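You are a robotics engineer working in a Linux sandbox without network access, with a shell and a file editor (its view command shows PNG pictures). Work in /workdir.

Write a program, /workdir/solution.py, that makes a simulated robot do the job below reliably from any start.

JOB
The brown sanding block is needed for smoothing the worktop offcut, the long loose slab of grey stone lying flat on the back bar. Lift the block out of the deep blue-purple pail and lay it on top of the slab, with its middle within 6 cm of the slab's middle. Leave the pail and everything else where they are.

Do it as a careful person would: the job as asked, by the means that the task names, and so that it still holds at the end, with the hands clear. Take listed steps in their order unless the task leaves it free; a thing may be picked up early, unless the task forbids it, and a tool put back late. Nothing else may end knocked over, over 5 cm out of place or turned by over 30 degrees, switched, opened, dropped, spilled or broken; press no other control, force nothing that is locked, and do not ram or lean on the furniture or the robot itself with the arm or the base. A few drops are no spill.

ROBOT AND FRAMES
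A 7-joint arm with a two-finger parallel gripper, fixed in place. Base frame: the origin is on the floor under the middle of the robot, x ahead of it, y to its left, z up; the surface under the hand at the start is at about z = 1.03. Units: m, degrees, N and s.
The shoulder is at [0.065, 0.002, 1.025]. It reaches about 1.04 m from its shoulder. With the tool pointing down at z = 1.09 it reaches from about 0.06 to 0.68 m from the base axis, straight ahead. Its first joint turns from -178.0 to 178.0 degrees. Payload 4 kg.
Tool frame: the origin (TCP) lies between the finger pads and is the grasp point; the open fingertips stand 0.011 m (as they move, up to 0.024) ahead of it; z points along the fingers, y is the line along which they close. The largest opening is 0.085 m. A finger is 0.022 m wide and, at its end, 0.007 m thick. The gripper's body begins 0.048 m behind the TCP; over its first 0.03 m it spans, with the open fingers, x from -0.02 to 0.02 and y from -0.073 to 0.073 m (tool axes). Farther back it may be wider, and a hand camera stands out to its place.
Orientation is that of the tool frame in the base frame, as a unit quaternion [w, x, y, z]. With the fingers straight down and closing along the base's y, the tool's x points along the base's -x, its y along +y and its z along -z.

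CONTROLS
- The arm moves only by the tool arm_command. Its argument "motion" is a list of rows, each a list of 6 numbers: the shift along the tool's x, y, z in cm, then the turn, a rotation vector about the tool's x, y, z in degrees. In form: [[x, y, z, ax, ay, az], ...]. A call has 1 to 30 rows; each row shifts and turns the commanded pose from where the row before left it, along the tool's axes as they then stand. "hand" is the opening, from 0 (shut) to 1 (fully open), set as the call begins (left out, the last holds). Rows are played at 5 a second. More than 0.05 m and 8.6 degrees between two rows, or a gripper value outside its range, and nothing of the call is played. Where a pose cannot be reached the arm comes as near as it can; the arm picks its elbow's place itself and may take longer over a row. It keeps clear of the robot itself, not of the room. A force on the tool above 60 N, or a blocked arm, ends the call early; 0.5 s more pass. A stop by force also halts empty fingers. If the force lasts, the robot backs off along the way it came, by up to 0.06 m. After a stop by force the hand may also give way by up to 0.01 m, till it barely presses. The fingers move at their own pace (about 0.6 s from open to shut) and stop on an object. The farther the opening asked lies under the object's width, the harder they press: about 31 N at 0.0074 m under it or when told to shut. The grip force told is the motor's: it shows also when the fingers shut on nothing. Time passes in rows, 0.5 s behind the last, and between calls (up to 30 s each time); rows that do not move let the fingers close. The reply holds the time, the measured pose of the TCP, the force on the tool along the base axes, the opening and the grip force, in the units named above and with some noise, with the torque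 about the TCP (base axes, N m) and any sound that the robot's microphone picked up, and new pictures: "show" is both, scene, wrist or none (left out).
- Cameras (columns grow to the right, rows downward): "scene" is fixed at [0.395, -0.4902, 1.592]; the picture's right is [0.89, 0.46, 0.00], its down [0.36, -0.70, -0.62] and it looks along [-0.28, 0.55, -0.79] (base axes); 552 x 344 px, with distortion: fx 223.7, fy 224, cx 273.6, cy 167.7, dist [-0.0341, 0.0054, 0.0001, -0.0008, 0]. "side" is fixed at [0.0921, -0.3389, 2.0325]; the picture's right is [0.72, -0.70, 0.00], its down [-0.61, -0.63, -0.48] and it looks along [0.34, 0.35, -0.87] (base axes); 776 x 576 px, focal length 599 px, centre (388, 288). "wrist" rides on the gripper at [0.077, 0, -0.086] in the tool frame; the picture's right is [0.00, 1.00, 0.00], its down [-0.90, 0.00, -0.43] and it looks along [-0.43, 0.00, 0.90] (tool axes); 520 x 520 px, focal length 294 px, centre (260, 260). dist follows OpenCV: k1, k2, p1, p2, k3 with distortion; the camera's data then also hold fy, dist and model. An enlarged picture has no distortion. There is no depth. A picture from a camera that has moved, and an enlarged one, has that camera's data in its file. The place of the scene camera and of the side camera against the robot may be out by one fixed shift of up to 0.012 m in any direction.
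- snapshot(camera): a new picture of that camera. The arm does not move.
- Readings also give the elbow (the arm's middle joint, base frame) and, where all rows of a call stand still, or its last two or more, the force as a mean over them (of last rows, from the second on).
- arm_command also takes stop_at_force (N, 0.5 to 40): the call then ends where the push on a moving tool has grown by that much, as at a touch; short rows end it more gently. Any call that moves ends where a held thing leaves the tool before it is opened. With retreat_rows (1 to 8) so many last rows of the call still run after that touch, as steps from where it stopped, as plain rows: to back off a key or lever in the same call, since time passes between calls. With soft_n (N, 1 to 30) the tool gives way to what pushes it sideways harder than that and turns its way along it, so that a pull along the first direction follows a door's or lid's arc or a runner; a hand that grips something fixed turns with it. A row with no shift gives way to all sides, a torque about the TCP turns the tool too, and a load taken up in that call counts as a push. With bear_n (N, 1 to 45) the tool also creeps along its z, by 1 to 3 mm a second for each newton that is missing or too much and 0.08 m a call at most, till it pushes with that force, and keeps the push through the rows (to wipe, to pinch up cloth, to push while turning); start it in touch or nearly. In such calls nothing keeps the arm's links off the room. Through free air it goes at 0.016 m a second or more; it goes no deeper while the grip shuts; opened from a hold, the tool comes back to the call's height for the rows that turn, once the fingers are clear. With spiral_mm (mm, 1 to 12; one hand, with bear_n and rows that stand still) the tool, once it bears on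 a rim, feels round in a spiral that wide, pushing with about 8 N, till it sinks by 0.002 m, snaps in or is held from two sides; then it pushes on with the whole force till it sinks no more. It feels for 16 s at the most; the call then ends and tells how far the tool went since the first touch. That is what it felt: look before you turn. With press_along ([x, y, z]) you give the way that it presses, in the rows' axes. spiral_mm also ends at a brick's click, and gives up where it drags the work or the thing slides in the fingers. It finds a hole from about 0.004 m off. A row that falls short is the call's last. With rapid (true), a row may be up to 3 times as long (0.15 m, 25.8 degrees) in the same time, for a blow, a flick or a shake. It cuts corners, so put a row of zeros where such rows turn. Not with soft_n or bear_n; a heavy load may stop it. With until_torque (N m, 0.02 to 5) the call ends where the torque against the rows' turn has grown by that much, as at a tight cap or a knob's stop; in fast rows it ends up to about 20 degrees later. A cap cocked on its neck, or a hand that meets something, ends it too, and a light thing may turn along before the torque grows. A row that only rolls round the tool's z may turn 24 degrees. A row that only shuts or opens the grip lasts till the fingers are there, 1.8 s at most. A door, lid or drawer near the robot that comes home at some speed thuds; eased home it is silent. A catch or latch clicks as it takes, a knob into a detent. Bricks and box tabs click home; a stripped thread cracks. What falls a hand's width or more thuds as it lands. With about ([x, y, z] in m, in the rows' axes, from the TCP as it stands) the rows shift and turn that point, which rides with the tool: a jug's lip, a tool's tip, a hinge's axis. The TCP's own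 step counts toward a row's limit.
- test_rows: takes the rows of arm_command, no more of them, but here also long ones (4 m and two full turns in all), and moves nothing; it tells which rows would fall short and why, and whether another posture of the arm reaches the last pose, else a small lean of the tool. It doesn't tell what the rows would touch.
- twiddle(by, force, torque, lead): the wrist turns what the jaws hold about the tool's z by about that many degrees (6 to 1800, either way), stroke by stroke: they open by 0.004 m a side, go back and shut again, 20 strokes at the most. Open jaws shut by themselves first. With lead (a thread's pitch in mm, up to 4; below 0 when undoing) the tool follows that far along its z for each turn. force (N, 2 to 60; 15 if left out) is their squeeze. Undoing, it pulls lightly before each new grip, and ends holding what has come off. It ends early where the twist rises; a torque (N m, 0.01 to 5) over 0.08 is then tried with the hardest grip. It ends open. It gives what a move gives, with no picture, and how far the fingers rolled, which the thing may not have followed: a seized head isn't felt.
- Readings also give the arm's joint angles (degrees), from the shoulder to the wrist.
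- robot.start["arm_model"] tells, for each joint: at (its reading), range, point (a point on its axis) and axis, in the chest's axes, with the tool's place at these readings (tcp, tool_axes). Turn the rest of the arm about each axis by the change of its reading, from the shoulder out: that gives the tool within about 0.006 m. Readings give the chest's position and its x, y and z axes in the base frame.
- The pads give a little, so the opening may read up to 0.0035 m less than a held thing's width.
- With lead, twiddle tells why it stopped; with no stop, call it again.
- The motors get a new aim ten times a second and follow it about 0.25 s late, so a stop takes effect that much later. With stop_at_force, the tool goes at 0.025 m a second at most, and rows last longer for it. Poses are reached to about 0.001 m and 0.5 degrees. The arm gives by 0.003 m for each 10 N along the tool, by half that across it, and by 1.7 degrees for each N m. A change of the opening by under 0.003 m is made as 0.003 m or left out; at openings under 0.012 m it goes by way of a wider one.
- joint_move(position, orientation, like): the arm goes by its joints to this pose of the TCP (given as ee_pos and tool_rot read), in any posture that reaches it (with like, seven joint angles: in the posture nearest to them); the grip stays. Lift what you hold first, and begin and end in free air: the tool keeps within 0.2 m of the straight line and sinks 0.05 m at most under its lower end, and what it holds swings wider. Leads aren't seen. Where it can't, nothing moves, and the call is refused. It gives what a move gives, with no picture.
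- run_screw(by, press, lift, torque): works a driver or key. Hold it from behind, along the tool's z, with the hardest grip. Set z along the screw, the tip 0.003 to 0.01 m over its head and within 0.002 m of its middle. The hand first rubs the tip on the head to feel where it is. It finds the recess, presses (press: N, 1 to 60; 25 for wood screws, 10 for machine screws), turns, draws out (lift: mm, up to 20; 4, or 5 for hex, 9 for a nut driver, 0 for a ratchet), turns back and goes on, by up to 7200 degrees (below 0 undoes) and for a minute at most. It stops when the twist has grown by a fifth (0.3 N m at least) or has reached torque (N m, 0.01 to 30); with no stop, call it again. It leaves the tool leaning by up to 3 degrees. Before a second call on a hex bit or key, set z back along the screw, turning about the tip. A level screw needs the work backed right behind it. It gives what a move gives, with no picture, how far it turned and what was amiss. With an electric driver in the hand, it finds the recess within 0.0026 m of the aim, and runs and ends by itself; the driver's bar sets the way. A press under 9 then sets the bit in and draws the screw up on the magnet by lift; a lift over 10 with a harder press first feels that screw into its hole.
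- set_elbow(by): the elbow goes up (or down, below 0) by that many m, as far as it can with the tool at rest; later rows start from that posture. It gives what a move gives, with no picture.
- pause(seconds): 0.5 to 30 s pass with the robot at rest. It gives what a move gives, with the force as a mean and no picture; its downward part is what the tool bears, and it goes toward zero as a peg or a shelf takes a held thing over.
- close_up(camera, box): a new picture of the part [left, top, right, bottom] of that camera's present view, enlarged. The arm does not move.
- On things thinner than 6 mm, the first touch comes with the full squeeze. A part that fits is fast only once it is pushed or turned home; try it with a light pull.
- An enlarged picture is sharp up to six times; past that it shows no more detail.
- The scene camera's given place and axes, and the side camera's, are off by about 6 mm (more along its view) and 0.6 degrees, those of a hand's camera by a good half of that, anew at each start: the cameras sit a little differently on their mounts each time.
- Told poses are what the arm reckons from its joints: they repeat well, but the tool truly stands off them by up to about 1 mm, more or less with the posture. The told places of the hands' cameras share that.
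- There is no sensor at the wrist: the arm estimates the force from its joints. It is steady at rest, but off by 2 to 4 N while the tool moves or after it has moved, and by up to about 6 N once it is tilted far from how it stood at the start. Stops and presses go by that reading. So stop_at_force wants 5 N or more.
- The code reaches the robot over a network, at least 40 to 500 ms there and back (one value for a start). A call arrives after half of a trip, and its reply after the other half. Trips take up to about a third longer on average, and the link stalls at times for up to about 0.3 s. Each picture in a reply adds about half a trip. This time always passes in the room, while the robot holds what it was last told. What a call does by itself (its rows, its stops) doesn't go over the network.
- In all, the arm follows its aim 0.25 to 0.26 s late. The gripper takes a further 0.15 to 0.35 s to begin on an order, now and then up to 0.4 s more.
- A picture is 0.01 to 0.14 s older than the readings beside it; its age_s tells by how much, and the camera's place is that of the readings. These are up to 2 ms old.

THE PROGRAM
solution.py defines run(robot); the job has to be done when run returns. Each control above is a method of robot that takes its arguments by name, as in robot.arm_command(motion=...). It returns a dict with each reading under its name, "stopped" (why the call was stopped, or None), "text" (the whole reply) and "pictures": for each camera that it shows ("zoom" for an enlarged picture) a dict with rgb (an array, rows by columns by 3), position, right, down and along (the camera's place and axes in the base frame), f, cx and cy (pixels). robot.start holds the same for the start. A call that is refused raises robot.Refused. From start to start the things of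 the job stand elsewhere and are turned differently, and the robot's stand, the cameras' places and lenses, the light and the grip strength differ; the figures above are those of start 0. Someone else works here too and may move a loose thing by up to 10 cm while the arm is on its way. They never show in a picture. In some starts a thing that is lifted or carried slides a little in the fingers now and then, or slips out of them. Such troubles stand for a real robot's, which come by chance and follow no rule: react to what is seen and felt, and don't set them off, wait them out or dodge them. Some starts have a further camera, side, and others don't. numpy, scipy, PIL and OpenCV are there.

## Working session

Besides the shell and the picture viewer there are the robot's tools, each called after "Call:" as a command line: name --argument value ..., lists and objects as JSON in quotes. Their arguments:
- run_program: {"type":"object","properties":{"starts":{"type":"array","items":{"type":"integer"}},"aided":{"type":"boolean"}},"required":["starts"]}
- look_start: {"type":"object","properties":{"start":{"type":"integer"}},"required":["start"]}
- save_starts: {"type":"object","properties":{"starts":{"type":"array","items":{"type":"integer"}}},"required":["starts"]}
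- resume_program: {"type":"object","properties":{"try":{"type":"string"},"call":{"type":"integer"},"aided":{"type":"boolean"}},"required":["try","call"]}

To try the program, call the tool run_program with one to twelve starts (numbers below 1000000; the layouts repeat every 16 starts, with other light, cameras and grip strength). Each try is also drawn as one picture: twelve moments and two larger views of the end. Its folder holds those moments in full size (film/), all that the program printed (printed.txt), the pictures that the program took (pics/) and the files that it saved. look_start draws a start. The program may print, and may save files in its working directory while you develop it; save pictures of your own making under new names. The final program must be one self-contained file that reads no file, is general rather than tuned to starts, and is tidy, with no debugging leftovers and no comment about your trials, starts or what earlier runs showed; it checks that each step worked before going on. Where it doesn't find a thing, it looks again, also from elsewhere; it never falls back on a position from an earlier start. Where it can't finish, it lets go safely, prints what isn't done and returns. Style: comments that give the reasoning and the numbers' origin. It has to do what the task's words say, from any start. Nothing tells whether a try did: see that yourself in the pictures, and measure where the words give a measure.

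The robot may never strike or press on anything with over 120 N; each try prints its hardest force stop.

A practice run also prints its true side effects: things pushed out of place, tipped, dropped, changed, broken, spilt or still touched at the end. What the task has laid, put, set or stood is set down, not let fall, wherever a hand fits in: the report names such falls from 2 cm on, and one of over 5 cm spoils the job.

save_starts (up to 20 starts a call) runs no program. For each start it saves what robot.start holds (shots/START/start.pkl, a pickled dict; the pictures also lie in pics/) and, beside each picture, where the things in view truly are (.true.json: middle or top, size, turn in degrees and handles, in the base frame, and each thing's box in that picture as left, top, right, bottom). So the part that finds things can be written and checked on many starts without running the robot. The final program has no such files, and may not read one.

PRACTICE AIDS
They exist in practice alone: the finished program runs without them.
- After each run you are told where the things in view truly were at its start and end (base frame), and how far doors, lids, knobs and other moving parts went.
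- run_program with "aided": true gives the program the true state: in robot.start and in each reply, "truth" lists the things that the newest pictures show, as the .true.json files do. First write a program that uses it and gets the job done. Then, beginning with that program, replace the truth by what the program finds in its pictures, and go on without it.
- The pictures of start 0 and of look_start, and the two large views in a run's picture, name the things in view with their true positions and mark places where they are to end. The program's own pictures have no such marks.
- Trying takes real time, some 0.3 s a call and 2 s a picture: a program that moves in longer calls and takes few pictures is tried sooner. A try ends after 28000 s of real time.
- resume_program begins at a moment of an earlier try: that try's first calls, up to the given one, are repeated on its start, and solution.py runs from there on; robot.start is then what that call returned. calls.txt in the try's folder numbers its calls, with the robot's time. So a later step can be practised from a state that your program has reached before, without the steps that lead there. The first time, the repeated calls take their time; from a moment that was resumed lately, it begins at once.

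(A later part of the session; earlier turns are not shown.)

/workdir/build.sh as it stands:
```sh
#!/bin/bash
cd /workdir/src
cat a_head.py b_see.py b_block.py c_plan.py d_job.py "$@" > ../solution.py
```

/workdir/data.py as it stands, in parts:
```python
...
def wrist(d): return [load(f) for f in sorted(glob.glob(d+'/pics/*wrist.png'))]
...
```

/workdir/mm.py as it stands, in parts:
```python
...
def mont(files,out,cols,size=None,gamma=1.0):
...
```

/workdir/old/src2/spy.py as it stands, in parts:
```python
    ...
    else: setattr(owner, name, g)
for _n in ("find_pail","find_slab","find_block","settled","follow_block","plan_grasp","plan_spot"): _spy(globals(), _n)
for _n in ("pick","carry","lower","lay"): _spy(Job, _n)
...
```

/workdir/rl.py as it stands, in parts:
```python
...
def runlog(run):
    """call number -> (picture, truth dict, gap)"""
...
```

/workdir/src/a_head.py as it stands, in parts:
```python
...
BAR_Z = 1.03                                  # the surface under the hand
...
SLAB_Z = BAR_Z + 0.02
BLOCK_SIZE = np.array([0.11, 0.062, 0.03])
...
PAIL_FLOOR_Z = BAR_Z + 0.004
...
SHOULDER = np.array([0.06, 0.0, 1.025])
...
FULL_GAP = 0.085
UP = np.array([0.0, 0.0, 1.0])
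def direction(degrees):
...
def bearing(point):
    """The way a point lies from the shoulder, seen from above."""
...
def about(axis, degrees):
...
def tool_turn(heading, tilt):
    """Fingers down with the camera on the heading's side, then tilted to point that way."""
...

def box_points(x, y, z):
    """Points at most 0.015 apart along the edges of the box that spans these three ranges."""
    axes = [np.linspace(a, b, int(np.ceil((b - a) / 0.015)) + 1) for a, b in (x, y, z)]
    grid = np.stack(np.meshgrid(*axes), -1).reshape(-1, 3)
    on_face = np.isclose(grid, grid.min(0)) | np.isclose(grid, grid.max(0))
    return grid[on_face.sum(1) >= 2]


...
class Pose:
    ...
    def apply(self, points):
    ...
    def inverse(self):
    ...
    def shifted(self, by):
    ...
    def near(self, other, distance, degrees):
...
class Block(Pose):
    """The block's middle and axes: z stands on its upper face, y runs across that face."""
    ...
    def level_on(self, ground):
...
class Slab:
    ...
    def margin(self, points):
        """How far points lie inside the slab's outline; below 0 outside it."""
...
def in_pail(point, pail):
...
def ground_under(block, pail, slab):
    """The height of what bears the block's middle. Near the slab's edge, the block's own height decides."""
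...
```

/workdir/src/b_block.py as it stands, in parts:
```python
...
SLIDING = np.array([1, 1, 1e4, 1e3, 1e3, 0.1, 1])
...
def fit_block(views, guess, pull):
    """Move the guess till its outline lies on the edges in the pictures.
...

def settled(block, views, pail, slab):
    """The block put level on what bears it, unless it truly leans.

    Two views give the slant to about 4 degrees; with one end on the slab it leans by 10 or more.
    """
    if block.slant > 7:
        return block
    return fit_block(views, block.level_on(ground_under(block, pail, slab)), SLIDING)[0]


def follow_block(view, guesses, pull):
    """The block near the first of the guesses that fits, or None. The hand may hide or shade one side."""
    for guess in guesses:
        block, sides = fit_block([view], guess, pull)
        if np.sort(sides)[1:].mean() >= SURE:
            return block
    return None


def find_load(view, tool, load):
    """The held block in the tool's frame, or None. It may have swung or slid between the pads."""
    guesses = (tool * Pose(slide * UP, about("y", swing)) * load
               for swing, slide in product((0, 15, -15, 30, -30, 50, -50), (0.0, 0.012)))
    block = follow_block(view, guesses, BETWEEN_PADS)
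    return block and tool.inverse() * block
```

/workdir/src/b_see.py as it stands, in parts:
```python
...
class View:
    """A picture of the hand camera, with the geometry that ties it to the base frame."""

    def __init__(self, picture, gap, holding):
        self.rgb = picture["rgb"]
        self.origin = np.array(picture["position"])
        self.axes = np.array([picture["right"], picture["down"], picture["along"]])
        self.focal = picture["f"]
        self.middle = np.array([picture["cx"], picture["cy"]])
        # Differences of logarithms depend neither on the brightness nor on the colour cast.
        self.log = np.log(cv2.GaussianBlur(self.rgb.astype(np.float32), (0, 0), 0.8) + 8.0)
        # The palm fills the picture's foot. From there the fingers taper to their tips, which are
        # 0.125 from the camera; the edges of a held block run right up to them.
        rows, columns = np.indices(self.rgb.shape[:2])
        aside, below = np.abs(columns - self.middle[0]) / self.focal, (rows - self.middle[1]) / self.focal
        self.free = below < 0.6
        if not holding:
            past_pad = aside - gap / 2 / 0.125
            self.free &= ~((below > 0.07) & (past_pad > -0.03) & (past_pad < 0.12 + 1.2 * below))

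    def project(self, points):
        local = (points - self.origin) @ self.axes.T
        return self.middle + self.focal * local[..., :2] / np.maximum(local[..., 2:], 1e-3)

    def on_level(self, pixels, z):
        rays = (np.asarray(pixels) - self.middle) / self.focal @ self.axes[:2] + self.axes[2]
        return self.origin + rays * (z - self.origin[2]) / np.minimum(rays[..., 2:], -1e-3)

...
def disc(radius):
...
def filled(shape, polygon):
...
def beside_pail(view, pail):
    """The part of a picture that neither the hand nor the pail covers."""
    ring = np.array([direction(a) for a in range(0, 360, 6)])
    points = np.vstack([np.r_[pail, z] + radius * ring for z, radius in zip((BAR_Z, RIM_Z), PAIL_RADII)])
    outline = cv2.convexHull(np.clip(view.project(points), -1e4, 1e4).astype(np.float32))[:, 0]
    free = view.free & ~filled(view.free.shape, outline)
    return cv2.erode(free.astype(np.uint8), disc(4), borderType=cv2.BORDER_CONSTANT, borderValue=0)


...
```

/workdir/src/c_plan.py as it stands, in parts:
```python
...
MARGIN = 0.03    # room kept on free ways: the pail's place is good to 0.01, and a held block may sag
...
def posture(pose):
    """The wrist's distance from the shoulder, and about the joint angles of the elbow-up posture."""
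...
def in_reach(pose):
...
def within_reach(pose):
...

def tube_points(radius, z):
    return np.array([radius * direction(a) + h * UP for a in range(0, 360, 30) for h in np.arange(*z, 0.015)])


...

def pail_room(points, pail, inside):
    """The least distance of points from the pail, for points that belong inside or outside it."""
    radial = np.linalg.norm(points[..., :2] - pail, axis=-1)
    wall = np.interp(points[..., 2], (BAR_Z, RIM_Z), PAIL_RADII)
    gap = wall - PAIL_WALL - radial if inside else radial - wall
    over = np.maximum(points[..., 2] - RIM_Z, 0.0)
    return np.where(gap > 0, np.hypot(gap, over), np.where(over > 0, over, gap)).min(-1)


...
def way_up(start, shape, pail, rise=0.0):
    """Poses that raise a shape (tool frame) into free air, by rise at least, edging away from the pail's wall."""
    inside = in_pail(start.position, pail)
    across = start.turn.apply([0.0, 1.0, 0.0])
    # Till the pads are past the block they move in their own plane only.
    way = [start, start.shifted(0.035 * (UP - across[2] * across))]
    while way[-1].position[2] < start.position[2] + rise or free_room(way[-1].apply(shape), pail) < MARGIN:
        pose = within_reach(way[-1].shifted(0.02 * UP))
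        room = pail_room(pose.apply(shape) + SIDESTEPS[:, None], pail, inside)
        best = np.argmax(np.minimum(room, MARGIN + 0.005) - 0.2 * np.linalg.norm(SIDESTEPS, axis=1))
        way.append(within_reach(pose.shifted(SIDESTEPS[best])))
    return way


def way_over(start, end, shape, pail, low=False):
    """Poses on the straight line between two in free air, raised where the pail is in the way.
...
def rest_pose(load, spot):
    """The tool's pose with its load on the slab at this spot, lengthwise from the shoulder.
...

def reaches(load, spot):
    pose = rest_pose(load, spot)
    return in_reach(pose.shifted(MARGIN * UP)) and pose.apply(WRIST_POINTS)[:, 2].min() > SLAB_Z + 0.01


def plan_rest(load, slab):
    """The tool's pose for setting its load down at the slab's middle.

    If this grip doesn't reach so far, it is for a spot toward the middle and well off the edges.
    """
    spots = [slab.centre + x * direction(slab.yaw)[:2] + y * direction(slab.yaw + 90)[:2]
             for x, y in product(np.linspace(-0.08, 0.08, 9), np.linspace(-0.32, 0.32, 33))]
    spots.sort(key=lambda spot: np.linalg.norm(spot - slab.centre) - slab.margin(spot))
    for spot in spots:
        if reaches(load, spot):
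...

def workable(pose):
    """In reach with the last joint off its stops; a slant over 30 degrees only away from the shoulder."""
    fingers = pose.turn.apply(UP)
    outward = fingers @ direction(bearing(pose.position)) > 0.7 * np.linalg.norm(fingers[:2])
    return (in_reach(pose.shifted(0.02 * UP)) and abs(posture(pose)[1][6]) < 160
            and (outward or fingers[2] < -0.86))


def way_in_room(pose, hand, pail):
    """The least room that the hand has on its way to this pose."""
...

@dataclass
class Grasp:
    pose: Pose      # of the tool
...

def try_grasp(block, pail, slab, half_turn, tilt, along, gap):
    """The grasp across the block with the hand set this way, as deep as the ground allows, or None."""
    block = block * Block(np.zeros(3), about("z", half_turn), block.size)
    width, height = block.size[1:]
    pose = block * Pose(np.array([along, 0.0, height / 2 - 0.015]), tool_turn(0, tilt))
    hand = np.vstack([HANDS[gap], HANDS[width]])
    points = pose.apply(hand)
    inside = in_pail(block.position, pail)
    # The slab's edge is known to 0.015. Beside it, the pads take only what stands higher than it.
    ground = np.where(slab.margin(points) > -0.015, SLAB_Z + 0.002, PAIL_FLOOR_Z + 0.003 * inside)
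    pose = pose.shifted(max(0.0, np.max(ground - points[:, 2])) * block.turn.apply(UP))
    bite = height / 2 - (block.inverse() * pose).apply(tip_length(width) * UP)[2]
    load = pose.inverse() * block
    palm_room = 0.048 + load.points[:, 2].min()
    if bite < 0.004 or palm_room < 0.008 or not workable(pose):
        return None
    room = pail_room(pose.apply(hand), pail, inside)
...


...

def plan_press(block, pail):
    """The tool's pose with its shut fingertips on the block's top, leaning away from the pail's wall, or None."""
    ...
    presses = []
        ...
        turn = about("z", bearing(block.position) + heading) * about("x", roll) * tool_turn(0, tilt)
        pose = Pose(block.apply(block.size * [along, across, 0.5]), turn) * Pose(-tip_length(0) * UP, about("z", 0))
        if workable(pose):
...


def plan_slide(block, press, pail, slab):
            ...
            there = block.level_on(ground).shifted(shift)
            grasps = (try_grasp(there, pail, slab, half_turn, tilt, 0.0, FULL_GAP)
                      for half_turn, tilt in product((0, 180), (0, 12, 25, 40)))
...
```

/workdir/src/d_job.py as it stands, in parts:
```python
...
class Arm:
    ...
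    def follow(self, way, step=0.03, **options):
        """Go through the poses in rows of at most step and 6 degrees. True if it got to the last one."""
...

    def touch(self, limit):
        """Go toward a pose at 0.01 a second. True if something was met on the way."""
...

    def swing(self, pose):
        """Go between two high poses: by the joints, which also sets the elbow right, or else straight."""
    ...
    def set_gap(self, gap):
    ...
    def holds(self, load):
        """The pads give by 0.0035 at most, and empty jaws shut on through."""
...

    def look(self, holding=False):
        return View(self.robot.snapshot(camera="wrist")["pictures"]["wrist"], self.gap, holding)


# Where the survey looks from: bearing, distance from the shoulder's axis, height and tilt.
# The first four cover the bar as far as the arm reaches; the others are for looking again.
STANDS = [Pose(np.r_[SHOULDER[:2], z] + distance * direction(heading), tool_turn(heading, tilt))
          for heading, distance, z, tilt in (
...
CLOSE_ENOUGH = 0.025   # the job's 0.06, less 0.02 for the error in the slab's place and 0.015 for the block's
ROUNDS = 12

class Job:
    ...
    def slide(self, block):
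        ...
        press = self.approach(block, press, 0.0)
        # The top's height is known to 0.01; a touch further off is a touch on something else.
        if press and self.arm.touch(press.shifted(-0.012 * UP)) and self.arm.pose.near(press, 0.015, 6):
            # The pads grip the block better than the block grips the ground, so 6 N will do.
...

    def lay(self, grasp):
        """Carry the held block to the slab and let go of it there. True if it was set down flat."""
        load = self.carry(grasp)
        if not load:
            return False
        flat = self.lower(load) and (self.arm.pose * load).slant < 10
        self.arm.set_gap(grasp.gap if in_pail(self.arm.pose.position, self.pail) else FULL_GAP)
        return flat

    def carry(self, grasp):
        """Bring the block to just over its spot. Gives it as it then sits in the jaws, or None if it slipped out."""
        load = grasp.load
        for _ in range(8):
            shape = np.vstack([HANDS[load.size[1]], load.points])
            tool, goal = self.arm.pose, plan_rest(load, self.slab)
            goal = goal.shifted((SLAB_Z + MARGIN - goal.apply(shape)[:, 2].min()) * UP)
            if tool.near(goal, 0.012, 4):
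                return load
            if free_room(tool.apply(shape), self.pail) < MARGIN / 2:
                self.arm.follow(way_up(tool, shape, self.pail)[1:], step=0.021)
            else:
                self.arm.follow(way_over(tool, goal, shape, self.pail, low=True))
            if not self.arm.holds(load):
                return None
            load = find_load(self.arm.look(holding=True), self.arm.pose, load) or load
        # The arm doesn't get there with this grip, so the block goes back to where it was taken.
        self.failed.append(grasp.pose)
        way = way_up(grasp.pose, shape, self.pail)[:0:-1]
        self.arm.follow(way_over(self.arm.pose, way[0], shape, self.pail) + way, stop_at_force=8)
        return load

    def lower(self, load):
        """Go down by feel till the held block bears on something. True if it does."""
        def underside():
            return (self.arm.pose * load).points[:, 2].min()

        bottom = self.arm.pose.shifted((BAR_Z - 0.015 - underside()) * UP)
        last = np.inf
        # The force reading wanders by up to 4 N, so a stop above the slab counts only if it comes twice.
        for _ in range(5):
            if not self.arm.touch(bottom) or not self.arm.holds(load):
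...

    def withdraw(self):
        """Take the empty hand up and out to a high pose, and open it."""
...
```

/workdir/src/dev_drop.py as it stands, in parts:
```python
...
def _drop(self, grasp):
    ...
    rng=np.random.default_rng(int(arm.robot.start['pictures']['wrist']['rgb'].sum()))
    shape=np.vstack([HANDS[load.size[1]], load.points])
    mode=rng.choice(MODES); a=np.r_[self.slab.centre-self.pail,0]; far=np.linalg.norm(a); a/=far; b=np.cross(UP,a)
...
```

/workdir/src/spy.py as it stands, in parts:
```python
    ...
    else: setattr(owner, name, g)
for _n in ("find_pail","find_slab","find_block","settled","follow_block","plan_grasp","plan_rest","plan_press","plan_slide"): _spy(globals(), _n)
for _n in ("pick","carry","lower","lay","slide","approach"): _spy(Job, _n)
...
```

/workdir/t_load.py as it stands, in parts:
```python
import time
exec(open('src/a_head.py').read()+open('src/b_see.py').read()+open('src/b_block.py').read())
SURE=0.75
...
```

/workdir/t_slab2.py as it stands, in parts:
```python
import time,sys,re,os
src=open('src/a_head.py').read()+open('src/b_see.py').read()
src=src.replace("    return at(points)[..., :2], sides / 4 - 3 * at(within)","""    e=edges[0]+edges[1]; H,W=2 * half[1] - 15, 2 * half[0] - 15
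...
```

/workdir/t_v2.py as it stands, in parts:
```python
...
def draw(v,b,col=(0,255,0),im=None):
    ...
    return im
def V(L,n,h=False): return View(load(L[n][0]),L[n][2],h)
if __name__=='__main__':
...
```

View /workdir/my/v2.png

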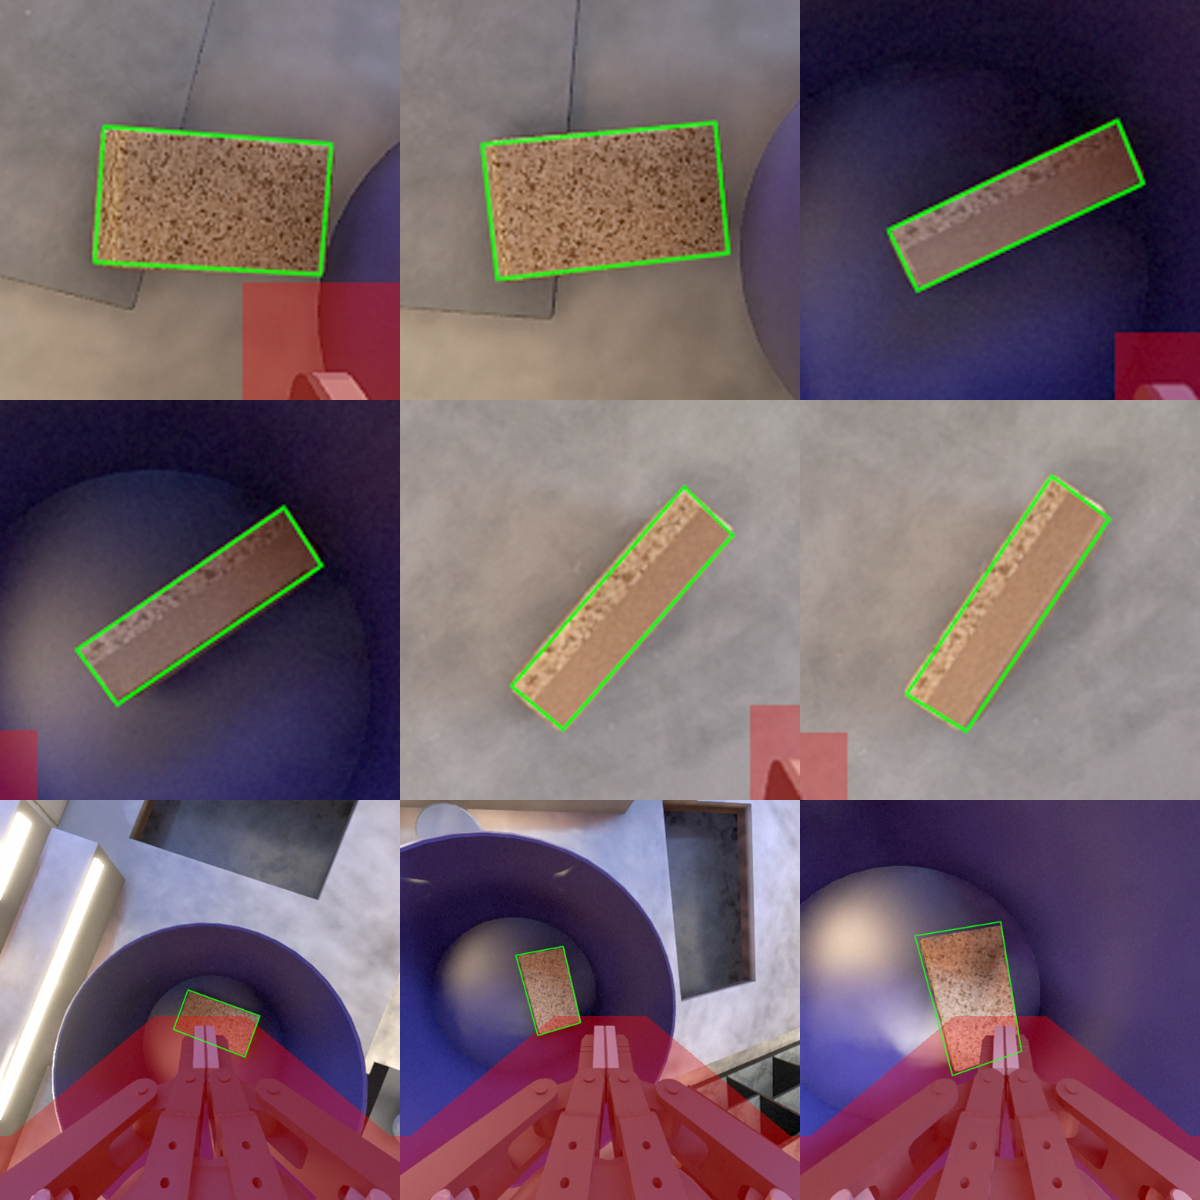

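```bash
cd /workdir && tail -n 42 runs/009_start31/spy.txt | cut -c1-200; ls runs/009_start31
```

```text
90 snapshot block [0.558, -0.213, 1.263] 170.0 180 offcut [0.58, 0.386, 1.04] 0.0 0 pail [0.54, -0.214, 1.12] 0.0 0
   follow_block -> Block([ 0.56  -0.211  1.254] yaw -10 slant 3.4 h 0.03) (0.0s)
   plan_rest -> Pose([0.565 0.372 1.086] z [ 0.293  0.219 -0.931] x [0.746 0.557 0.366]) (0.0s)
91 arm_command 30 {} t 199.0 [0.5665, 0.3722, 1.1161] [ 26  30 -20  60  12  70  -7] F [0.3, -2.3, -0.9] gap 0.062 35.8 
92 snapshot block [0.584, 0.386, 1.105] -143.0 177 offcut [0.58, 0.386, 1.04] 0.0 0
   follow_block -> Block([0.585 0.388 1.099] yaw 36 slant 0.7 h 0.03) (0.0s)
   plan_rest -> Pose([0.564 0.372 1.082] z [ 0.306  0.229 -0.924] x [0.74  0.553 0.383]) (0.0s)
   carry -> Block([ 0.016 -0.002  0.025] yaw 0 slant 157.5 h 0.03) (0.2s)
93 arm_command 30 {'stop_at_force': 6} t 204.5 [0.5666, 0.3725, 1.0773] [ 26  30 -19  67  13  62  -8] F [1.8, -0.5, 0.2] gap 0.062 36.1 STOP stopped in row 24: the force on the tool changed by as much
   lower -> True (0.0s)
94 arm_command 1 {'hand': 1.0} t 205.9 [0.5661, 0.372, 1.0768] [ 25  30 -20  66  12  64  -8] F [-0.4, -1.2, -0.3] gap 0.0852 0.1 
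   lay -> True (0.2s)
95 arm_command 13 {} t 209.1 [0.5172, 0.336, 1.3008] [ 29  26 -19  31  12  99  -4] F [0.6, 0.3, -0.9] gap 0.0852 0.0 
96 arm_command 1 {'hand': 1.0} t 209.8 [0.5172, 0.336, 1.3007] [ 29  26 -19  31  12  99  -4] F [0.5, 0.2, -0.8] gap 0.0852 0.1 
97 joint_move 0 {} t 212.2 [0.3501, 0.0781, 1.4301] [ 12 -10  -1  49  -1 106   1] F [0.9, -3.0, 0.9] gap 0.0852 0.0 
98 snapshot 
   find_pail -> [[ 0.542 -0.21 ], 0.45693853] (0.0s)
99 joint_move 0 {} t 215.5 [0.3473, 0.4088, 1.3799] [51 10 -5 42  2 93  0] F [0.9, -1.0, -2.2] gap 0.0852 0.1 
100 snapshot 
   find_pail -> [[0.629 0.496], 0.08374125] (0.0s)
101 joint_move 0 {} t 218.1 [0.3695, 0.5371, 1.3803] [58 13 -3 52  2 64 -1] F [-0.3, 0.1, -3.5] gap 0.0852 0.1 
102 snapshot 
   find_pail -> [[0.788 0.949], 0.113577895] (0.0s)
103 joint_move 0 {} t 222.7 [0.3318, -0.1273, 1.4303] [-25 -10   1  49   0 106   0] F [0.7, -0.8, 0.4] gap 0.0852 0.1 
104 snapshot 
   find_pail -> [[ 0.544 -0.211], 0.97057164] (0.0s)
   find_slab -> Slab(centre=array([0.582, 0.388]), yaw=np.float64(0.0)) (4.7s)
   find_block -> [Block([0.577 0.375 1.083] yaw 37 slant 3.0 h 0.03), 1.000] (0.3s)
   find_block -> [Block([0.58  0.39  1.062] yaw 36 slant 1.8 h 0.03), 1.000] (0.6s)
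   find_block -> [None, 0.000] (0.0s)
   find_block -> [Block([ 0.839 -0.245  1.057] yaw -107 slant 15.4 h 0.03), 0.344] (0.4s)
105 joint_move 0 {} t 232.5 [0.5006, 0.3762, 1.3] [ 39  27  -3  28   2 100  -1] F [-0.3, -1.5, 0.6] gap 0.0852 0.0 
106 snapshot 
   find_pail -> [[0.705 0.371], 0.081337236] (0.0s)
   find_block -> [Block([0.582 0.389 1.064] yaw 36 slant 6.3 h 0.03), 1.000] (0.2s)
107 arm_command 3 {} t 234.7 [0.5229, 0.3133, 1.2992] [32 17 -2 46  1 87  0] F [1.2, 0.6, 0.5] gap 0.0852 0.1 
108 snapshot 
   find_pail -> [[0.76  0.302], 0.09250614] (0.0s)
   find_block -> [Block([0.584 0.39  1.058] yaw 36 slant 2.4 h 0.03), 1.000] (0.3s)
   settled -> Block([0.583 0.389 1.065] yaw 37 slant 0.0 h 0.03) (0.0s)
# found Block([0.583 0.389 1.065] yaw 37 slant 0.0 h 0.03) true ([0.584, 0.386, 1.105], -143.0, 177)
Done: the block lies on the slab, 0.2 cm from its middle.
calls.txt
film
film.png
log.json
pics
printed.txt
solution.py
spy.txt
```

View /workdir/runs/009_start31/film.png

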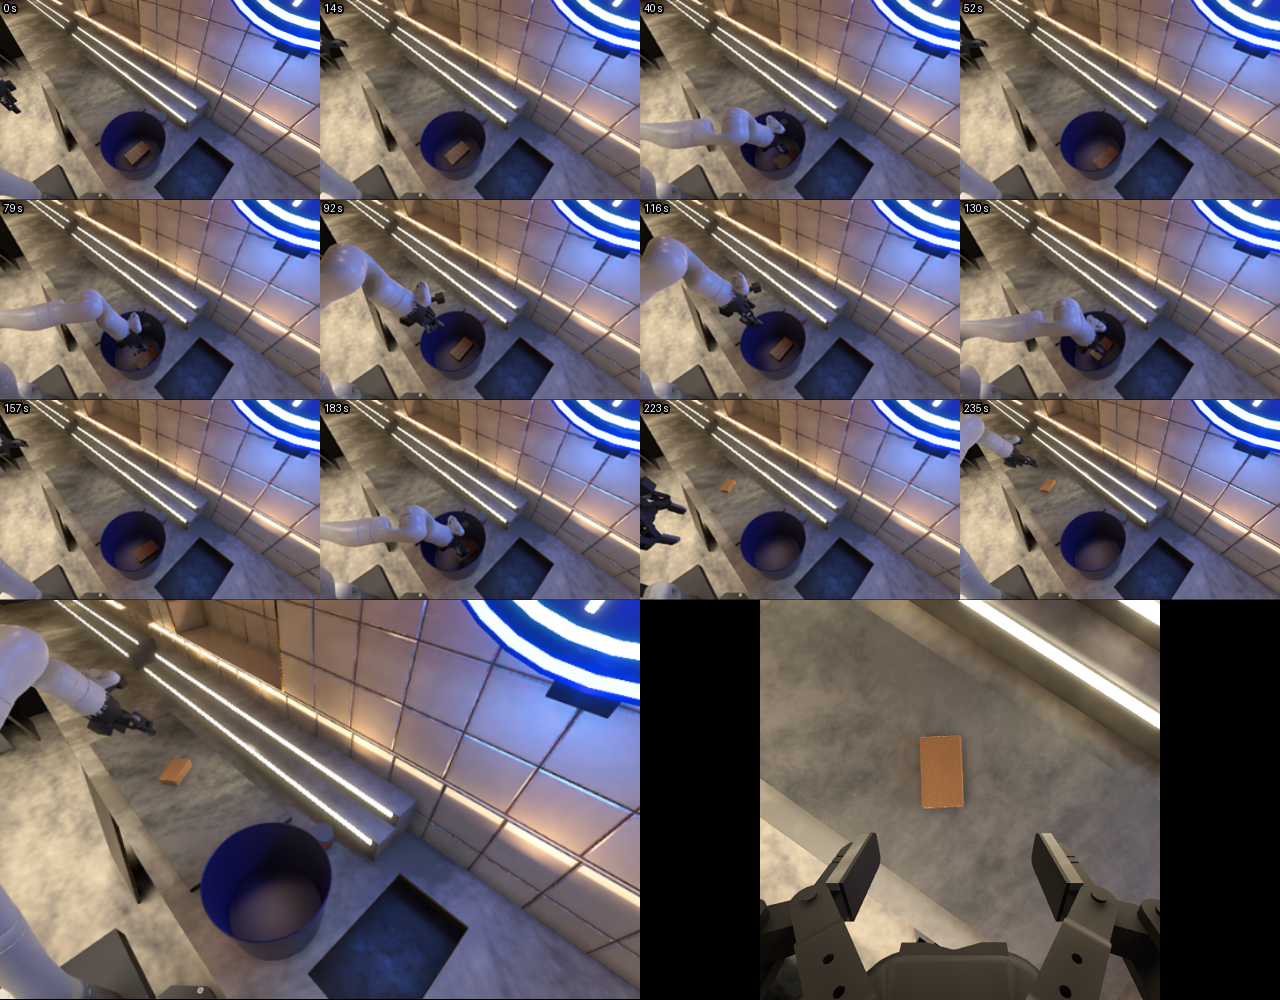

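```bash
cd /workdir && python3 - <<'E'
def sub(path, old, new, count=1):
    s=open(path).read()
    assert s.count(old)>=1, (path, old)
    open(path,'w').write(s.replace(old,new,count))
def cut(path, a, b, new):
    s=open(path).read(); i=s.index(a); j=s.index(b,i) if b else len(s)
    open(path,'w').write(s[:i]+new+s[j:]); return s[i:j]

# the hand's shape moves ahead of the seeing part
cut('src/c_plan.py','def tube_points','def pail_room','')
open('src/a_hand.py','w').write('''

# ---------------------------------------------------------------- the hand's shape, in the tool's frame

def box_points(x, y, z):
    """Points at most 0.015 apart along the edges of the box that spans these three ranges."""
    axes = [np.linspace(a, b, int(np.ceil((b - a) / 0.015)) + 1) for a, b in (x, y, z)]
    grid = np.stack(np.meshgrid(*axes), -1).reshape(-1, 3)
    on_face = np.isclose(grid, grid.min(0)) | np.isclose(grid, grid.max(0))
    return grid[on_face.sum(1) >= 2]


def tube_points(radius, z):
    return np.array([radius * direction(a) + h * UP for a in range(0, 360, 30) for h in np.arange(*z, 0.015)])


# What stands behind the fingers, as measured in pictures of the hand.
WRIST_POINTS = np.vstack([
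    box_points((0.058, 0.106), (-0.022, 0.022), (-0.116, -0.077)),    # hand camera
    box_points((0.04, 0.08), (-0.047, 0.047), (-0.185, -0.135)),      # the housing above it
    box_points((-0.06, -0.035), (-0.02, 0.02), (-0.135, -0.085)),     # the box on the other side
    tube_points(0.042, (-0.24, -0.075)),                              # the gripper's body
    tube_points(0.06, (-0.37, -0.24)),                                # the arm's last links
])


def tip_length(gap):
    """How far the fingertips stand ahead of the TCP: they advance on an arc as they close."""
    return np.interp(gap, (0.0, 0.03, 0.062, 0.074, FULL_GAP), (0.024, 0.023, 0.0185, 0.015, 0.011))


def finger_corners(gap):
    """Half width, y and z round one finger: the pad's root and tip, up its back, the knuckle, the link's root."""
    pad, tip = gap / 2, tip_length(gap)
    return np.array([[0.011, pad, tip - 0.037], [0.011, pad, tip], [0.011, pad + 0.008, tip],
                     [0.011, pad + 0.009, tip - 0.026], [0.019, pad + 0.031, tip - 0.048], [0.019, 0.069, -0.09]])


def hand_points(gap):
    """Points on the outline of the hand, with the jaws this far apart."""
    corners = finger_corners(gap)
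    finger = np.vstack([np.linspace(a, b, 4) for a, b in zip(corners[1:], corners[2:])])
    return np.vstack([finger * [x, y, 1] for x in (-1, 1) for y in (-1, 1)] + [WRIST_POINTS])


def finger_parts(gap):
    """The corners of four convex bodies: each finger's pad, and its links down to the palm."""
    corners = finger_corners(gap)
    halves = corners[:4], np.vstack([corners[[0, 3, 4, 5]], [0.019, 0.0, -0.06]])
    return [np.vstack([half * [1, y, 1], half * [-1, y, 1]]) for half in halves for y in (-1, 1)]


def swing_points(load):
    """All that a held block may sweep if it slides by 0.01 and swings between the pads."""
    radius = np.linalg.norm(load.points[:, [0, 2]], axis=1).max() + 0.01
    return np.array([[radius * np.cos(a), side * load.size[1] / 2, radius * np.sin(a)]
                     for a in np.radians(np.arange(0, 360, 12)) for side in (-1, 1)])


# The narrow opening leaves 0.006 on either side of the block, twice a close view's error.
NARROW_GAPS = {width: width + 0.012 for width in BLOCK_SIZE[1:]}
HANDS = {gap: hand_points(gap) for gap in (0.0, FULL_GAP, *NARROW_GAPS, *NARROW_GAPS.values())}
''')
cut('src/a_head.py','def box_points','@dataclass\nclass Pose','')
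open('build.sh','w').write('''#!/bin/bash
cd /workdir/src
cat a_head.py a_hand.py b_see.py b_block.py c_plan.py d_job.py "$@" > ../solution.py
''')
sub('src/b_see.py','def __init__(self, picture, gap, holding):','def __init__(self, picture, fingers):')
cut('src/b_see.py',"        # The palm fills","    def project",'''        # The palm fills the picture's foot. The fingers are swelled by the camera's error, 8 pixels.
        hidden = np.zeros(self.rgb.shape[:2], np.uint8)
        for part in fingers:
            hidden |= self.cover(part)
        self.free = cv2.dilate(hidden, disc(8)) == 0
        self.free[round(self.middle[1] + 0.6 * self.focal):] = False

''')
sub('src/b_see.py','''    def on_level(self''','''    def cover(self, corners):
        """The pixels that a convex body covers."""
        outline = cv2.convexHull(np.clip(self.project(corners), -1e4, 1e4).astype(np.float32))
        return filled(self.rgb.shape[:2], outline)

    def on_level(self''')
cut('src/b_see.py',"    outline = cv2.convexHull(np.clip(view.project(points)","    return cv2.erode","    free = view.free & ~view.cover(points)\n")
cut('src/b_block.py','def settled','def follow_block','''def settled(block, views, pail, slab):
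    """The block put level on what bears it, unless it truly leans.

    Two views give the slant to about 4 degrees, but to only 15 for the narrow top of a block on edge.
    One that seems to lie on the bar and yet reaches over the slab leans on the slab's edge.
    """
    ground = ground_under(block, pail, slab)
    if block.slant > (20 if block.on_edge else 7) or (ground == BAR_Z and slab.margin(block.points).max() > 0.015):
        return block
    return fit_block(views, block.level_on(ground), SLIDING)[0]


''')
sub('src/b_block.py','(0, 15, -15, 30, -30, 50, -50)','(0, 15, -15, 30, -30)')

sub('src/c_plan.py','way = [start, start.shifted(0.035 * (UP - across[2] * across))]','way = [start, within_reach(start.shifted(0.035 * (UP - across[2] * across)))]')
cut('src/c_plan.py','def reaches(load','def workable','''def reaches(load, spot):
    return in_reach(rest_pose(load, spot).shifted(0.01 * UP))


def plan_spot(load, slab):
    """The slab's middle, or, if this grip doesn't reach so far, a spot toward it and well off the edges."""
    spots = [slab.centre + x * direction(slab.yaw)[:2] + y * direction(slab.yaw + 90)[:2]
             for x, y in product(np.linspace(-0.08, 0.08, 9), np.linspace(-0.32, 0.32, 33))]
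    spots.sort(key=lambda spot: np.linalg.norm(spot - slab.centre) - slab.margin(spot))
    nearest = min(spots, key=lambda spot: np.linalg.norm(spot - SHOULDER[:2]))
    return next((spot for spot in spots if reaches(load, spot)), nearest)


''')
cut('src/c_plan.py','def try_grasp','def plan_press','''def try_grasp(block, pail, slab, half_turn, tilt, gap):
    """The grasp across the block with the hand set this way, as deep as the ground allows, or None.

    It is always at the block's middle: held off it, a block that slides swings right down.
    """
    block = block * Block(np.zeros(3), about("z", half_turn), block.size)
    width, height = block.size[1:]
    # The pads bear about 0.006 ahead of the TCP.
    pose = block * Pose((height / 2 - 0.02) * UP, tool_turn(0, tilt)) * Pose(-0.006 * UP, Rotation.identity())
    hand = np.vstack([HANDS[gap], HANDS[width]])
    points = pose.apply(hand)
    inside = in_pail(block.position, pail)
    # The slab's edge is known to 0.015. Beside it, the pads take only what stands higher than it.
    ground = np.where(slab.margin(points) > -0.015, SLAB_Z + 0.002, PAIL_FLOOR_Z + 0.003 * inside)
    pose = pose.shifted(max(0.0, np.max(ground - points[:, 2])) * block.turn.apply(UP))
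    bite = height / 2 - (block.inverse() * pose).apply(tip_length(width) * UP)[2]
    load = pose.inverse() * block
    palm_room = 0.048 + load.points[:, 2].min()
    if bite < 0.004 or palm_room < 0.008 or not workable(pose):
        return None
    room = pail_room(pose.apply(hand), pail, inside)
    # Room and a deep bite count most. Next comes reaching the goal in one go, if possible with
    # some to spare for a slide in the jaws. The rest prefers wide open jaws and an easy wrist.
    beyond = slab.centre + 0.04 * direction(bearing(slab.centre))[:2]
    merit = min(room, 0.025) + 0.5 * min(bite, 0.02)
    if not block.on_edge:
        merit += 0.005 * reaches(load, slab.centre) + 0.002 * reaches(load, beyond)
    merit -= 0.003 * (gap < FULL_GAP) + 2e-5 * abs(tilt - 15) + 1e-4 * max(abs(posture(pose)[1][6]) - 70, 0)
    return Grasp(pose, gap, load, merit, room > 0.008 and bite > 0.012)


def plan_grasp(block, pail, slab, failed):
    """The best grasp that has a way in past the pail, or None. One like a failed one counts for less."""
    grasps = []
    for setting in product((0, 180), (0, 5, 9, 12, 15, 18, 22, 27, 33, 40, 48, 55),
                           (FULL_GAP, NARROW_GAPS[block.size[1]])):
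        grasp = try_grasp(block, pail, slab, *setting)
        room = grasp and way_in_room(grasp.pose, HANDS[grasp.gap], pail)
        if grasp and room > 0:
            failures = sum(grasp.pose.near(pose, 0.015, 12) for pose in failed)
            grasps.append(replace(grasp, merit=grasp.merit + 0.5 * min(room, 0.025) - 0.004 * failures,
                                  sound=grasp.sound and failures < 2))
    return max(grasps, key=lambda grasp: (grasp.sound, grasp.merit), default=None)


''')
sub('src/c_plan.py','half_turn, tilt, 0.0, FULL_GAP)','half_turn, tilt, FULL_GAP)')
sub('src/c_plan.py','Pose(-tip_length(0) * UP, about("z", 0))','Pose(-tip_length(0) * UP, Rotation.identity())')

cut('src/d_job.py','    def look(self','# Where the survey','''    def look(self, holding=False):
        """A picture without the fingers, unless they hold the block: its edges run right up to them."""
        fingers = [] if holding else [self.pose.apply(part) for part in finger_parts(self.gap)]
        return View(self.robot.snapshot(camera="wrist")["pictures"]["wrist"], fingers)


''')
cut('src/d_job.py','    def touch(self','    def swing','''    def touch(self, way):
        """Go through the poses at 0.015 a second. True if something was met on the way."""
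        self.follow(way, step=0.003, stop_at_force=6)
        return bool(self.reply["stopped"])

''')
sub('src/d_job.py','''        # The top's height is known to 0.01; a touch further off is a touch on something else.
        if press and self.arm.touch(press.shifted(-0.012 * UP)) and self.arm.pose.near(press, 0.015, 6):''','''        # The top's height is known to 0.015; a touch further off is a touch on something else.
        if press and self.arm.touch([press.shifted(-0.015 * UP)]) and self.arm.pose.near(press, 0.02, 6):''')
sub('src/d_job.py','ROUNDS = 12','ROUNDS = 25            # every slip costs one')
cut('src/d_job.py','    def lay(self','    def withdraw','''    def lay(self, grasp):
        """Carry the held block to the slab and let go of it there. True if it was set down flat."""
        shape = np.vstack([HANDS[grasp.load.size[1]], swing_points(grasp.load)])
        lift = way_up(self.arm.pose, shape, self.pail)
        lifted = self.arm.follow(lift[1:], step=0.021)
        load = self.check(grasp.load)
        if not load:
            return False
        spot = plan_spot(load, self.slab)
        over = rest_pose(load, spot)
        over = within_reach(over.shifted((SLAB_Z + MARGIN - over.apply(shape)[:, 2].min()) * UP))
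        arrived = lifted and self.arm.follow(way_over(self.arm.pose, over, shape, self.pail, low=True))
        load = self.check(load)
        if not load:
            return False
        if not arrived:
            # The arm doesn't get there with this grip, so the block goes back to where it was taken.
            self.failed.append(grasp.pose)
            if lifted:
                self.arm.follow(way_over(self.arm.pose, lift[-1], shape, self.pail), stop_at_force=8)
            self.lower(load, lift)
            self.arm.set_gap(grasp.gap)
            return False
        rest = rest_pose(load, spot)
        borne = self.lower(load, [within_reach(rest.shifted(height * UP)) for height in (0.0, 0.025)])
        block = self.arm.pose * load
        self.arm.set_gap(FULL_GAP)
        return borne and block.slant < 10 and not block.on_edge and abs(block.points[:, 2].min() - SLAB_Z) < 0.015

    def check(self, load):
        """The block as it now sits in the jaws, or None if it has slipped out."""
        if not self.arm.holds(load):
            return None
        return find_load(self.arm.look(holding=True), self.arm.pose, load) or load

    def lower(self, load, way):
        """Go down a way that is given from its foot up, till the held block bears on something. True if it does."""
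        foot, last = way[0].position[2], np.inf
        way = way[::-1] + [way[0].shifted(-0.035 * UP)]   # as far as the bar, should the slab be gone
        # The force reading wanders by up to 4 N, so an early stop counts only if it comes twice.
        for _ in range(5):
            below = [pose for pose in way if pose.position[2] < self.arm.pose.position[2] - 0.002]
            if not (below and self.arm.touch(below) and self.arm.holds(load)):
                break
            height = self.arm.pose.position[2]
            if height < foot + 0.004 or last - height < 0.002:
                return True
            last = height
        return False

''')
sub('src/spy.py','"plan_rest"','"plan_spot"')
sub('src/spy.py','"carry"','"check"')
sub('src/dev_drop.py','load.points])','swing_points(load)])')
sub('t_v2.py','return View(load(L[n][0]),L[n][2],h)','''
    p=load(L[n][0]); ax=np.array([p['right'],p['down'],p['along']]).T; T=np.array([[0,1,0],[-.9026,0,-.4305],[-.4305,0,.9026]]).T
    R=Rotation.from_matrix(ax@T.T); tool=Pose(p['position']-R.apply([.077,0,-.086]),R)
    return View(p,[] if h else [tool.apply(x) for x in finger_parts(L[n][2])])''')
E
./build.sh spy.py dev_drop.py && cat > t_v3.py <<'E'
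exec(open('t_v2.py').read().split("if __name__")[0])
ims=[]
for run,n in (('009_start28',102),('009_start28',138),('009_start28',37),('009_start28',13),('009_start39',44),('009_start31',108)):
    L=runlog(run); ims.append(cv2.resize(draw(V(L,n),None),(400,400)))
mont(ims,'my/v3.png',3,gamma=0.7)
E
python3 t_v3.py; python3 t_plan.py | cut -c1-170 | head -60; python3 t_plan2.py | cut -c1-200
```

```text
in (0.459, -0.33) (0, 0) 0
    [ 0.459 -0.33   1.049] grasp ('pos [ 0.458 -0.33   1.057] lean 12@-0 cam@0', 0.085, np.float64(0.0544), True, np.True_) 0.2s
in (0.459, -0.33) (0, 0.03) 0
    [ 0.459 -0.3    1.049] grasp ('pos [ 0.458 -0.3    1.057] lean 9@-0 cam@0', np.float64(0.074), np.float64(0.0232), np.False_, np.True_) 0.2s
      press ('pos [ 0.454 -0.303  1.087] lean 16@32 cam@-9', np.float64(0.022)) shift [-0.    -0.035  0.   ] 0.2s
    [ 0.459 -0.335  1.049] grasp ('pos [ 0.458 -0.335  1.057] lean 12@-0 cam@0', 0.085, np.float64(0.0534), True, np.True_) 0.2s
in (0.459, -0.33) (0, 0.055) 0
    [ 0.459 -0.275  1.049] grasp None 0.2s
      press ('pos [ 0.453 -0.283  1.086] lean 23@54 cam@-9', np.float64(0.02)) shift [-0.    -0.035  0.   ] 0.2s
    [ 0.459 -0.31   1.049] grasp ('pos [ 0.458 -0.31   1.057] lean 12@-0 cam@0', np.float64(0.074), np.float64(0.0368), True, np.True_) 0.2s
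in (0.459, -0.33) (0, -0.055) 0
    [ 0.459 -0.385  1.049] grasp None 0.2s
      press ('pos [ 0.454 -0.375  1.085] lean 27@-64 cam@-39', np.float64(0.021)) shift [0.025 0.043 0.   ] 0.2s
    [ 0.484 -0.342  1.049] grasp ('pos [ 0.482 -0.342  1.058] lean 22@-0 cam@0', 0.085, np.float64(0.0444), True, np.True_) 0.2s
in (0.459, -0.33) (0.04, 0) 0
    [ 0.499 -0.33   1.049] grasp ('pos [ 0.496 -0.33   1.058] lean 27@-0 cam@0', 0.085, np.float64(0.0436), True, np.True_) 0.2s
in (0.459, -0.33) (-0.04, 0) 0
    [ 0.419 -0.33   1.049] grasp ('pos [ 0.419 -0.33   1.055] lean 0@-90 cam@0', 0.085, np.float64(0.0336), True, np.True_) 0.2s
in (0.459, -0.33) (0.055, 0) 90
    [ 0.514 -0.33   1.049] grasp None 0.2s
      press ('pos [ 0.492 -0.329  1.086] lean 25@-6 cam@-6', np.float64(0.021)) shift [-0.025 -0.025  0.   ] 0.2s
    [ 0.489 -0.355  1.049] grasp ('pos [ 0.489 -0.352  1.058] lean 27@-90 cam@-90', np.float64(0.074), np.float64(0.0237), np.False_, np.True_) 0.1s
      press ('pos [ 0.481 -0.348  1.086] lean 25@-40 cam@-40', np.float64(0.025)) shift [-0.02  0.    0.  ] 0.2s
    [ 0.469 -0.355  1.049] grasp ('pos [ 0.469 -0.353  1.058] lean 22@-90 cam@-90', 0.085, np.float64(0.0454), True, np.True_) 0.2s
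in (0.459, -0.33) (-0.055, 0) 90
    [ 0.404 -0.33   1.049] grasp None 0.2s
      press ('pos [ 0.414 -0.325  1.085] lean 27@-154 cam@-129', np.float64(0.021)) shift [ 0.034 -0.009  0.   ] 0.2s
    [ 0.438 -0.339  1.049] grasp ('pos [ 0.438 -0.338  1.058] lean 15@-90 cam@-90', np.float64(0.074), np.float64(0.0374), True, np.True_) 0.2s
in (0.459, -0.33) (0.03, 0.03) 0
    [ 0.489 -0.3    1.049] grasp ('pos [ 0.486 -0.3    1.058] lean 27@-0 cam@0', np.float64(0.074), np.float64(0.0229), np.False_, np.True_) 0.2s
      press ('pos [ 0.48  -0.304  1.086] lean 23@23 cam@-39', np.float64(0.024)) shift [-0.005 -0.019  0.   ] 0.2s
    [ 0.484 -0.319  1.049] grasp ('pos [ 0.482 -0.319  1.058] lean 22@-0 cam@0', 0.085, np.float64(0.0451), True, np.True_) 0.2s
in (0.459, -0.33) (0, 0) 90
    [ 0.459 -0.33   1.049] grasp ('pos [ 0.459 -0.329  1.057] lean 12@-90 cam@-90', 0.085, np.float64(0.0544), True, np.True_) 0.2s
in (0.459, -0.33) (0, 0) 50
    [ 0.459 -0.33   1.049] grasp ('pos [ 0.458 -0.331  1.057] lean 12@50 cam@50', 0.085, np.float64(0.0518), True, np.True_) 0.2s
in (0.59, -0.064) (0, 0) 0
    [ 0.59  -0.064  1.049] grasp ('pos [ 0.589 -0.064  1.057] lean 12@-0 cam@0', 0.085, np.float64(0.0474), True, np.False_) 0.1s
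in (0.59, -0.064) (0, 0.03) 0
    [ 0.59  -0.034  1.049] grasp ('pos [ 0.589 -0.034  1.057] lean 9@-0 cam@0', np.float64(0.074), np.float64(0.0162), np.False_, np.False_) 0.1s
      press ('pos [ 0.585 -0.038  1.087] lean 16@36 cam@-6', np.float64(0.024)) shift [-0.    -0.035  0.   ] 0.2s
    [ 0.59  -0.069  1.049] grasp ('pos [ 0.589 -0.069  1.057] lean 12@-0 cam@0', 0.085, np.float64(0.0464), True, np.False_) 0.1s
in (0.59, -0.064) (0, 0.055) 0
    [ 0.59  -0.009  1.049] grasp None 0.1s
      press ('pos [ 0.585 -0.017  1.086] lean 23@57 cam@-5', np.float64(0.023)) shift [-0.    -0.035  0.   ] 0.2s
    [ 0.59  -0.044  1.049] grasp ('pos [ 0.589 -0.044  1.057] lean 12@-0 cam@0', np.float64(0.074), np.float64(0.0298), True, np.False_) 0.1s
in (0.59, -0.064) (0, -0.055) 0
    [ 0.59  -0.119  1.049] grasp None 0.1s
      press ('pos [ 0.585 -0.109  1.085] lean 27@-63 cam@-38', np.float64(0.02)) shift [0.025 0.043 0.   ] 0.2s
    [ 0.615 -0.076  1.049] grasp ('pos [ 0.613 -0.076  1.058] lean 22@-0 cam@0', 0.085, np.float64(0.0374), True, np.False_) 0.1s
in (0.59, -0.064) (0.04, 0) 0
    [ 0.63  -0.064  1.049] grasp ('pos [ 0.627 -0.064  1.058] lean 27@-0 cam@0', 0.085, np.float64(0.0366), True, np.False_) 0.1s
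in (0.59, -0.064) (-0.04, 0) 0
    [ 0.55  -0.064  1.049] grasp ('pos [ 0.55  -0.064  1.055] lean 0@-90 cam@0', 0.085, np.float64(0.0266), True, np.False_) 0.1s
in (0.59, -0.064) (0.055, 0) 90
    [ 0.645 -0.064  1.049] grasp None 0.2s
      press ('pos [ 0.623 -0.063  1.086] lean 25@-6 cam@-6', np.float64(0.021)) shift [-0.025 -0.025  0.   ] 0.2s
    [ 0.62  -0.089  1.049] grasp ('pos [ 0.62  -0.086  1.058] lean 27@-90 cam@-90', np.float64(0.074), np.float64(0.0141), np.False_, np.False_) 0.2s
      press ('pos [ 0.61  -0.087  1.086] lean 25@-9 cam@-9', np.float64(0.021)) shift [-0.01   0.017  0.   ] 0.2s
    [ 0.61  -0.071  1.049] grasp ('pos [ 0.61  -0.07   1.058] lean 15@-90 cam@-90', np.float64(0.074), np.float64(0.0294), True, np.False_) 0.2s
many (0.54, -0.089) (0.556, 0.549) block [0.567 0.078 1.045] 0.03 20 pailroom 0.007 slab -0.005
      (False, 'pos [0.566 0.088 1.082] lean 23@-79 cam@-17', array([0.07, 0.  , 0.  ]))
      (True, 'pos [0.638 0.085 1.083] lean 16@-92 cam@-50', array([-0.019,  0.005,  0.   ]))
      (True, 'pos [0.618 0.09  1.083] lean 16@-91 cam@-49', array([0.02, 0.  , 0.  ]))
      (True, 'pos [0.635 0.089 1.083] lean 16@-61 cam@-20', array([-0.02,  0.  ,  0.  ]))
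ok2 (0.59, -0.064) (0.548, 0.703) block [0.61  0.699 1.065] 0.03 -37 pailroom 0.591 slab 0.17
      (False, 'pos [0.598 0.683 1.094] lean 55@52 cam@52', array([-0.099, -0.099,  0.   ]))
      (False, 'pos [0.505 0.592 1.102] lean 25@53 cam@53', array([-0.036, -0.135,  0.   ]))
ok2 (0.59, -0.064) (0.548, 0.703) block [0.634 0.703 1.065] 0.03 -58 pailroom 0.59 slab 0.137
      (False, 'pos [0.621 0.688 1.094] lean 55@51 cam@51', array([-0.099, -0.099,  0.   ]))
      (False, 'pos [0.525 0.592 1.098] lean 40@52 cam@52', array([-0.07 , -0.121,  0.   ]))
weak (0.54, -0.089) (0.556, 0.549) block [0.485 0.066 1.045] 0.03 -11 pailroom 0.001 slab -0.003
      (False, 'pos [0.483 0.076 1.082] lean 23@-79 cam@-17', array([-0.034,  0.009,  0.   ]))
      (True, 'pos [0.445 0.082 1.082] lean 23@-47 cam@15', None)
ok2 (0.59, -0.064) (0.548, 0.703) block [0.634 0.679 1.065] 0.03 -17 pailroom 0.587 slab 0.149
      (False, 'pos [0.621 0.664 1.094] lean 55@50 cam@50', array([-0.099, -0.099,  0.   ]))
      (False, 'pos [0.529 0.572 1.102] lean 25@51 cam@51', array([-0. , -0.1,  0. ]))
{'ok0': 163, 'ok1': 25, 'many': 1, 'ok2': 3, 'weak': 1}
```

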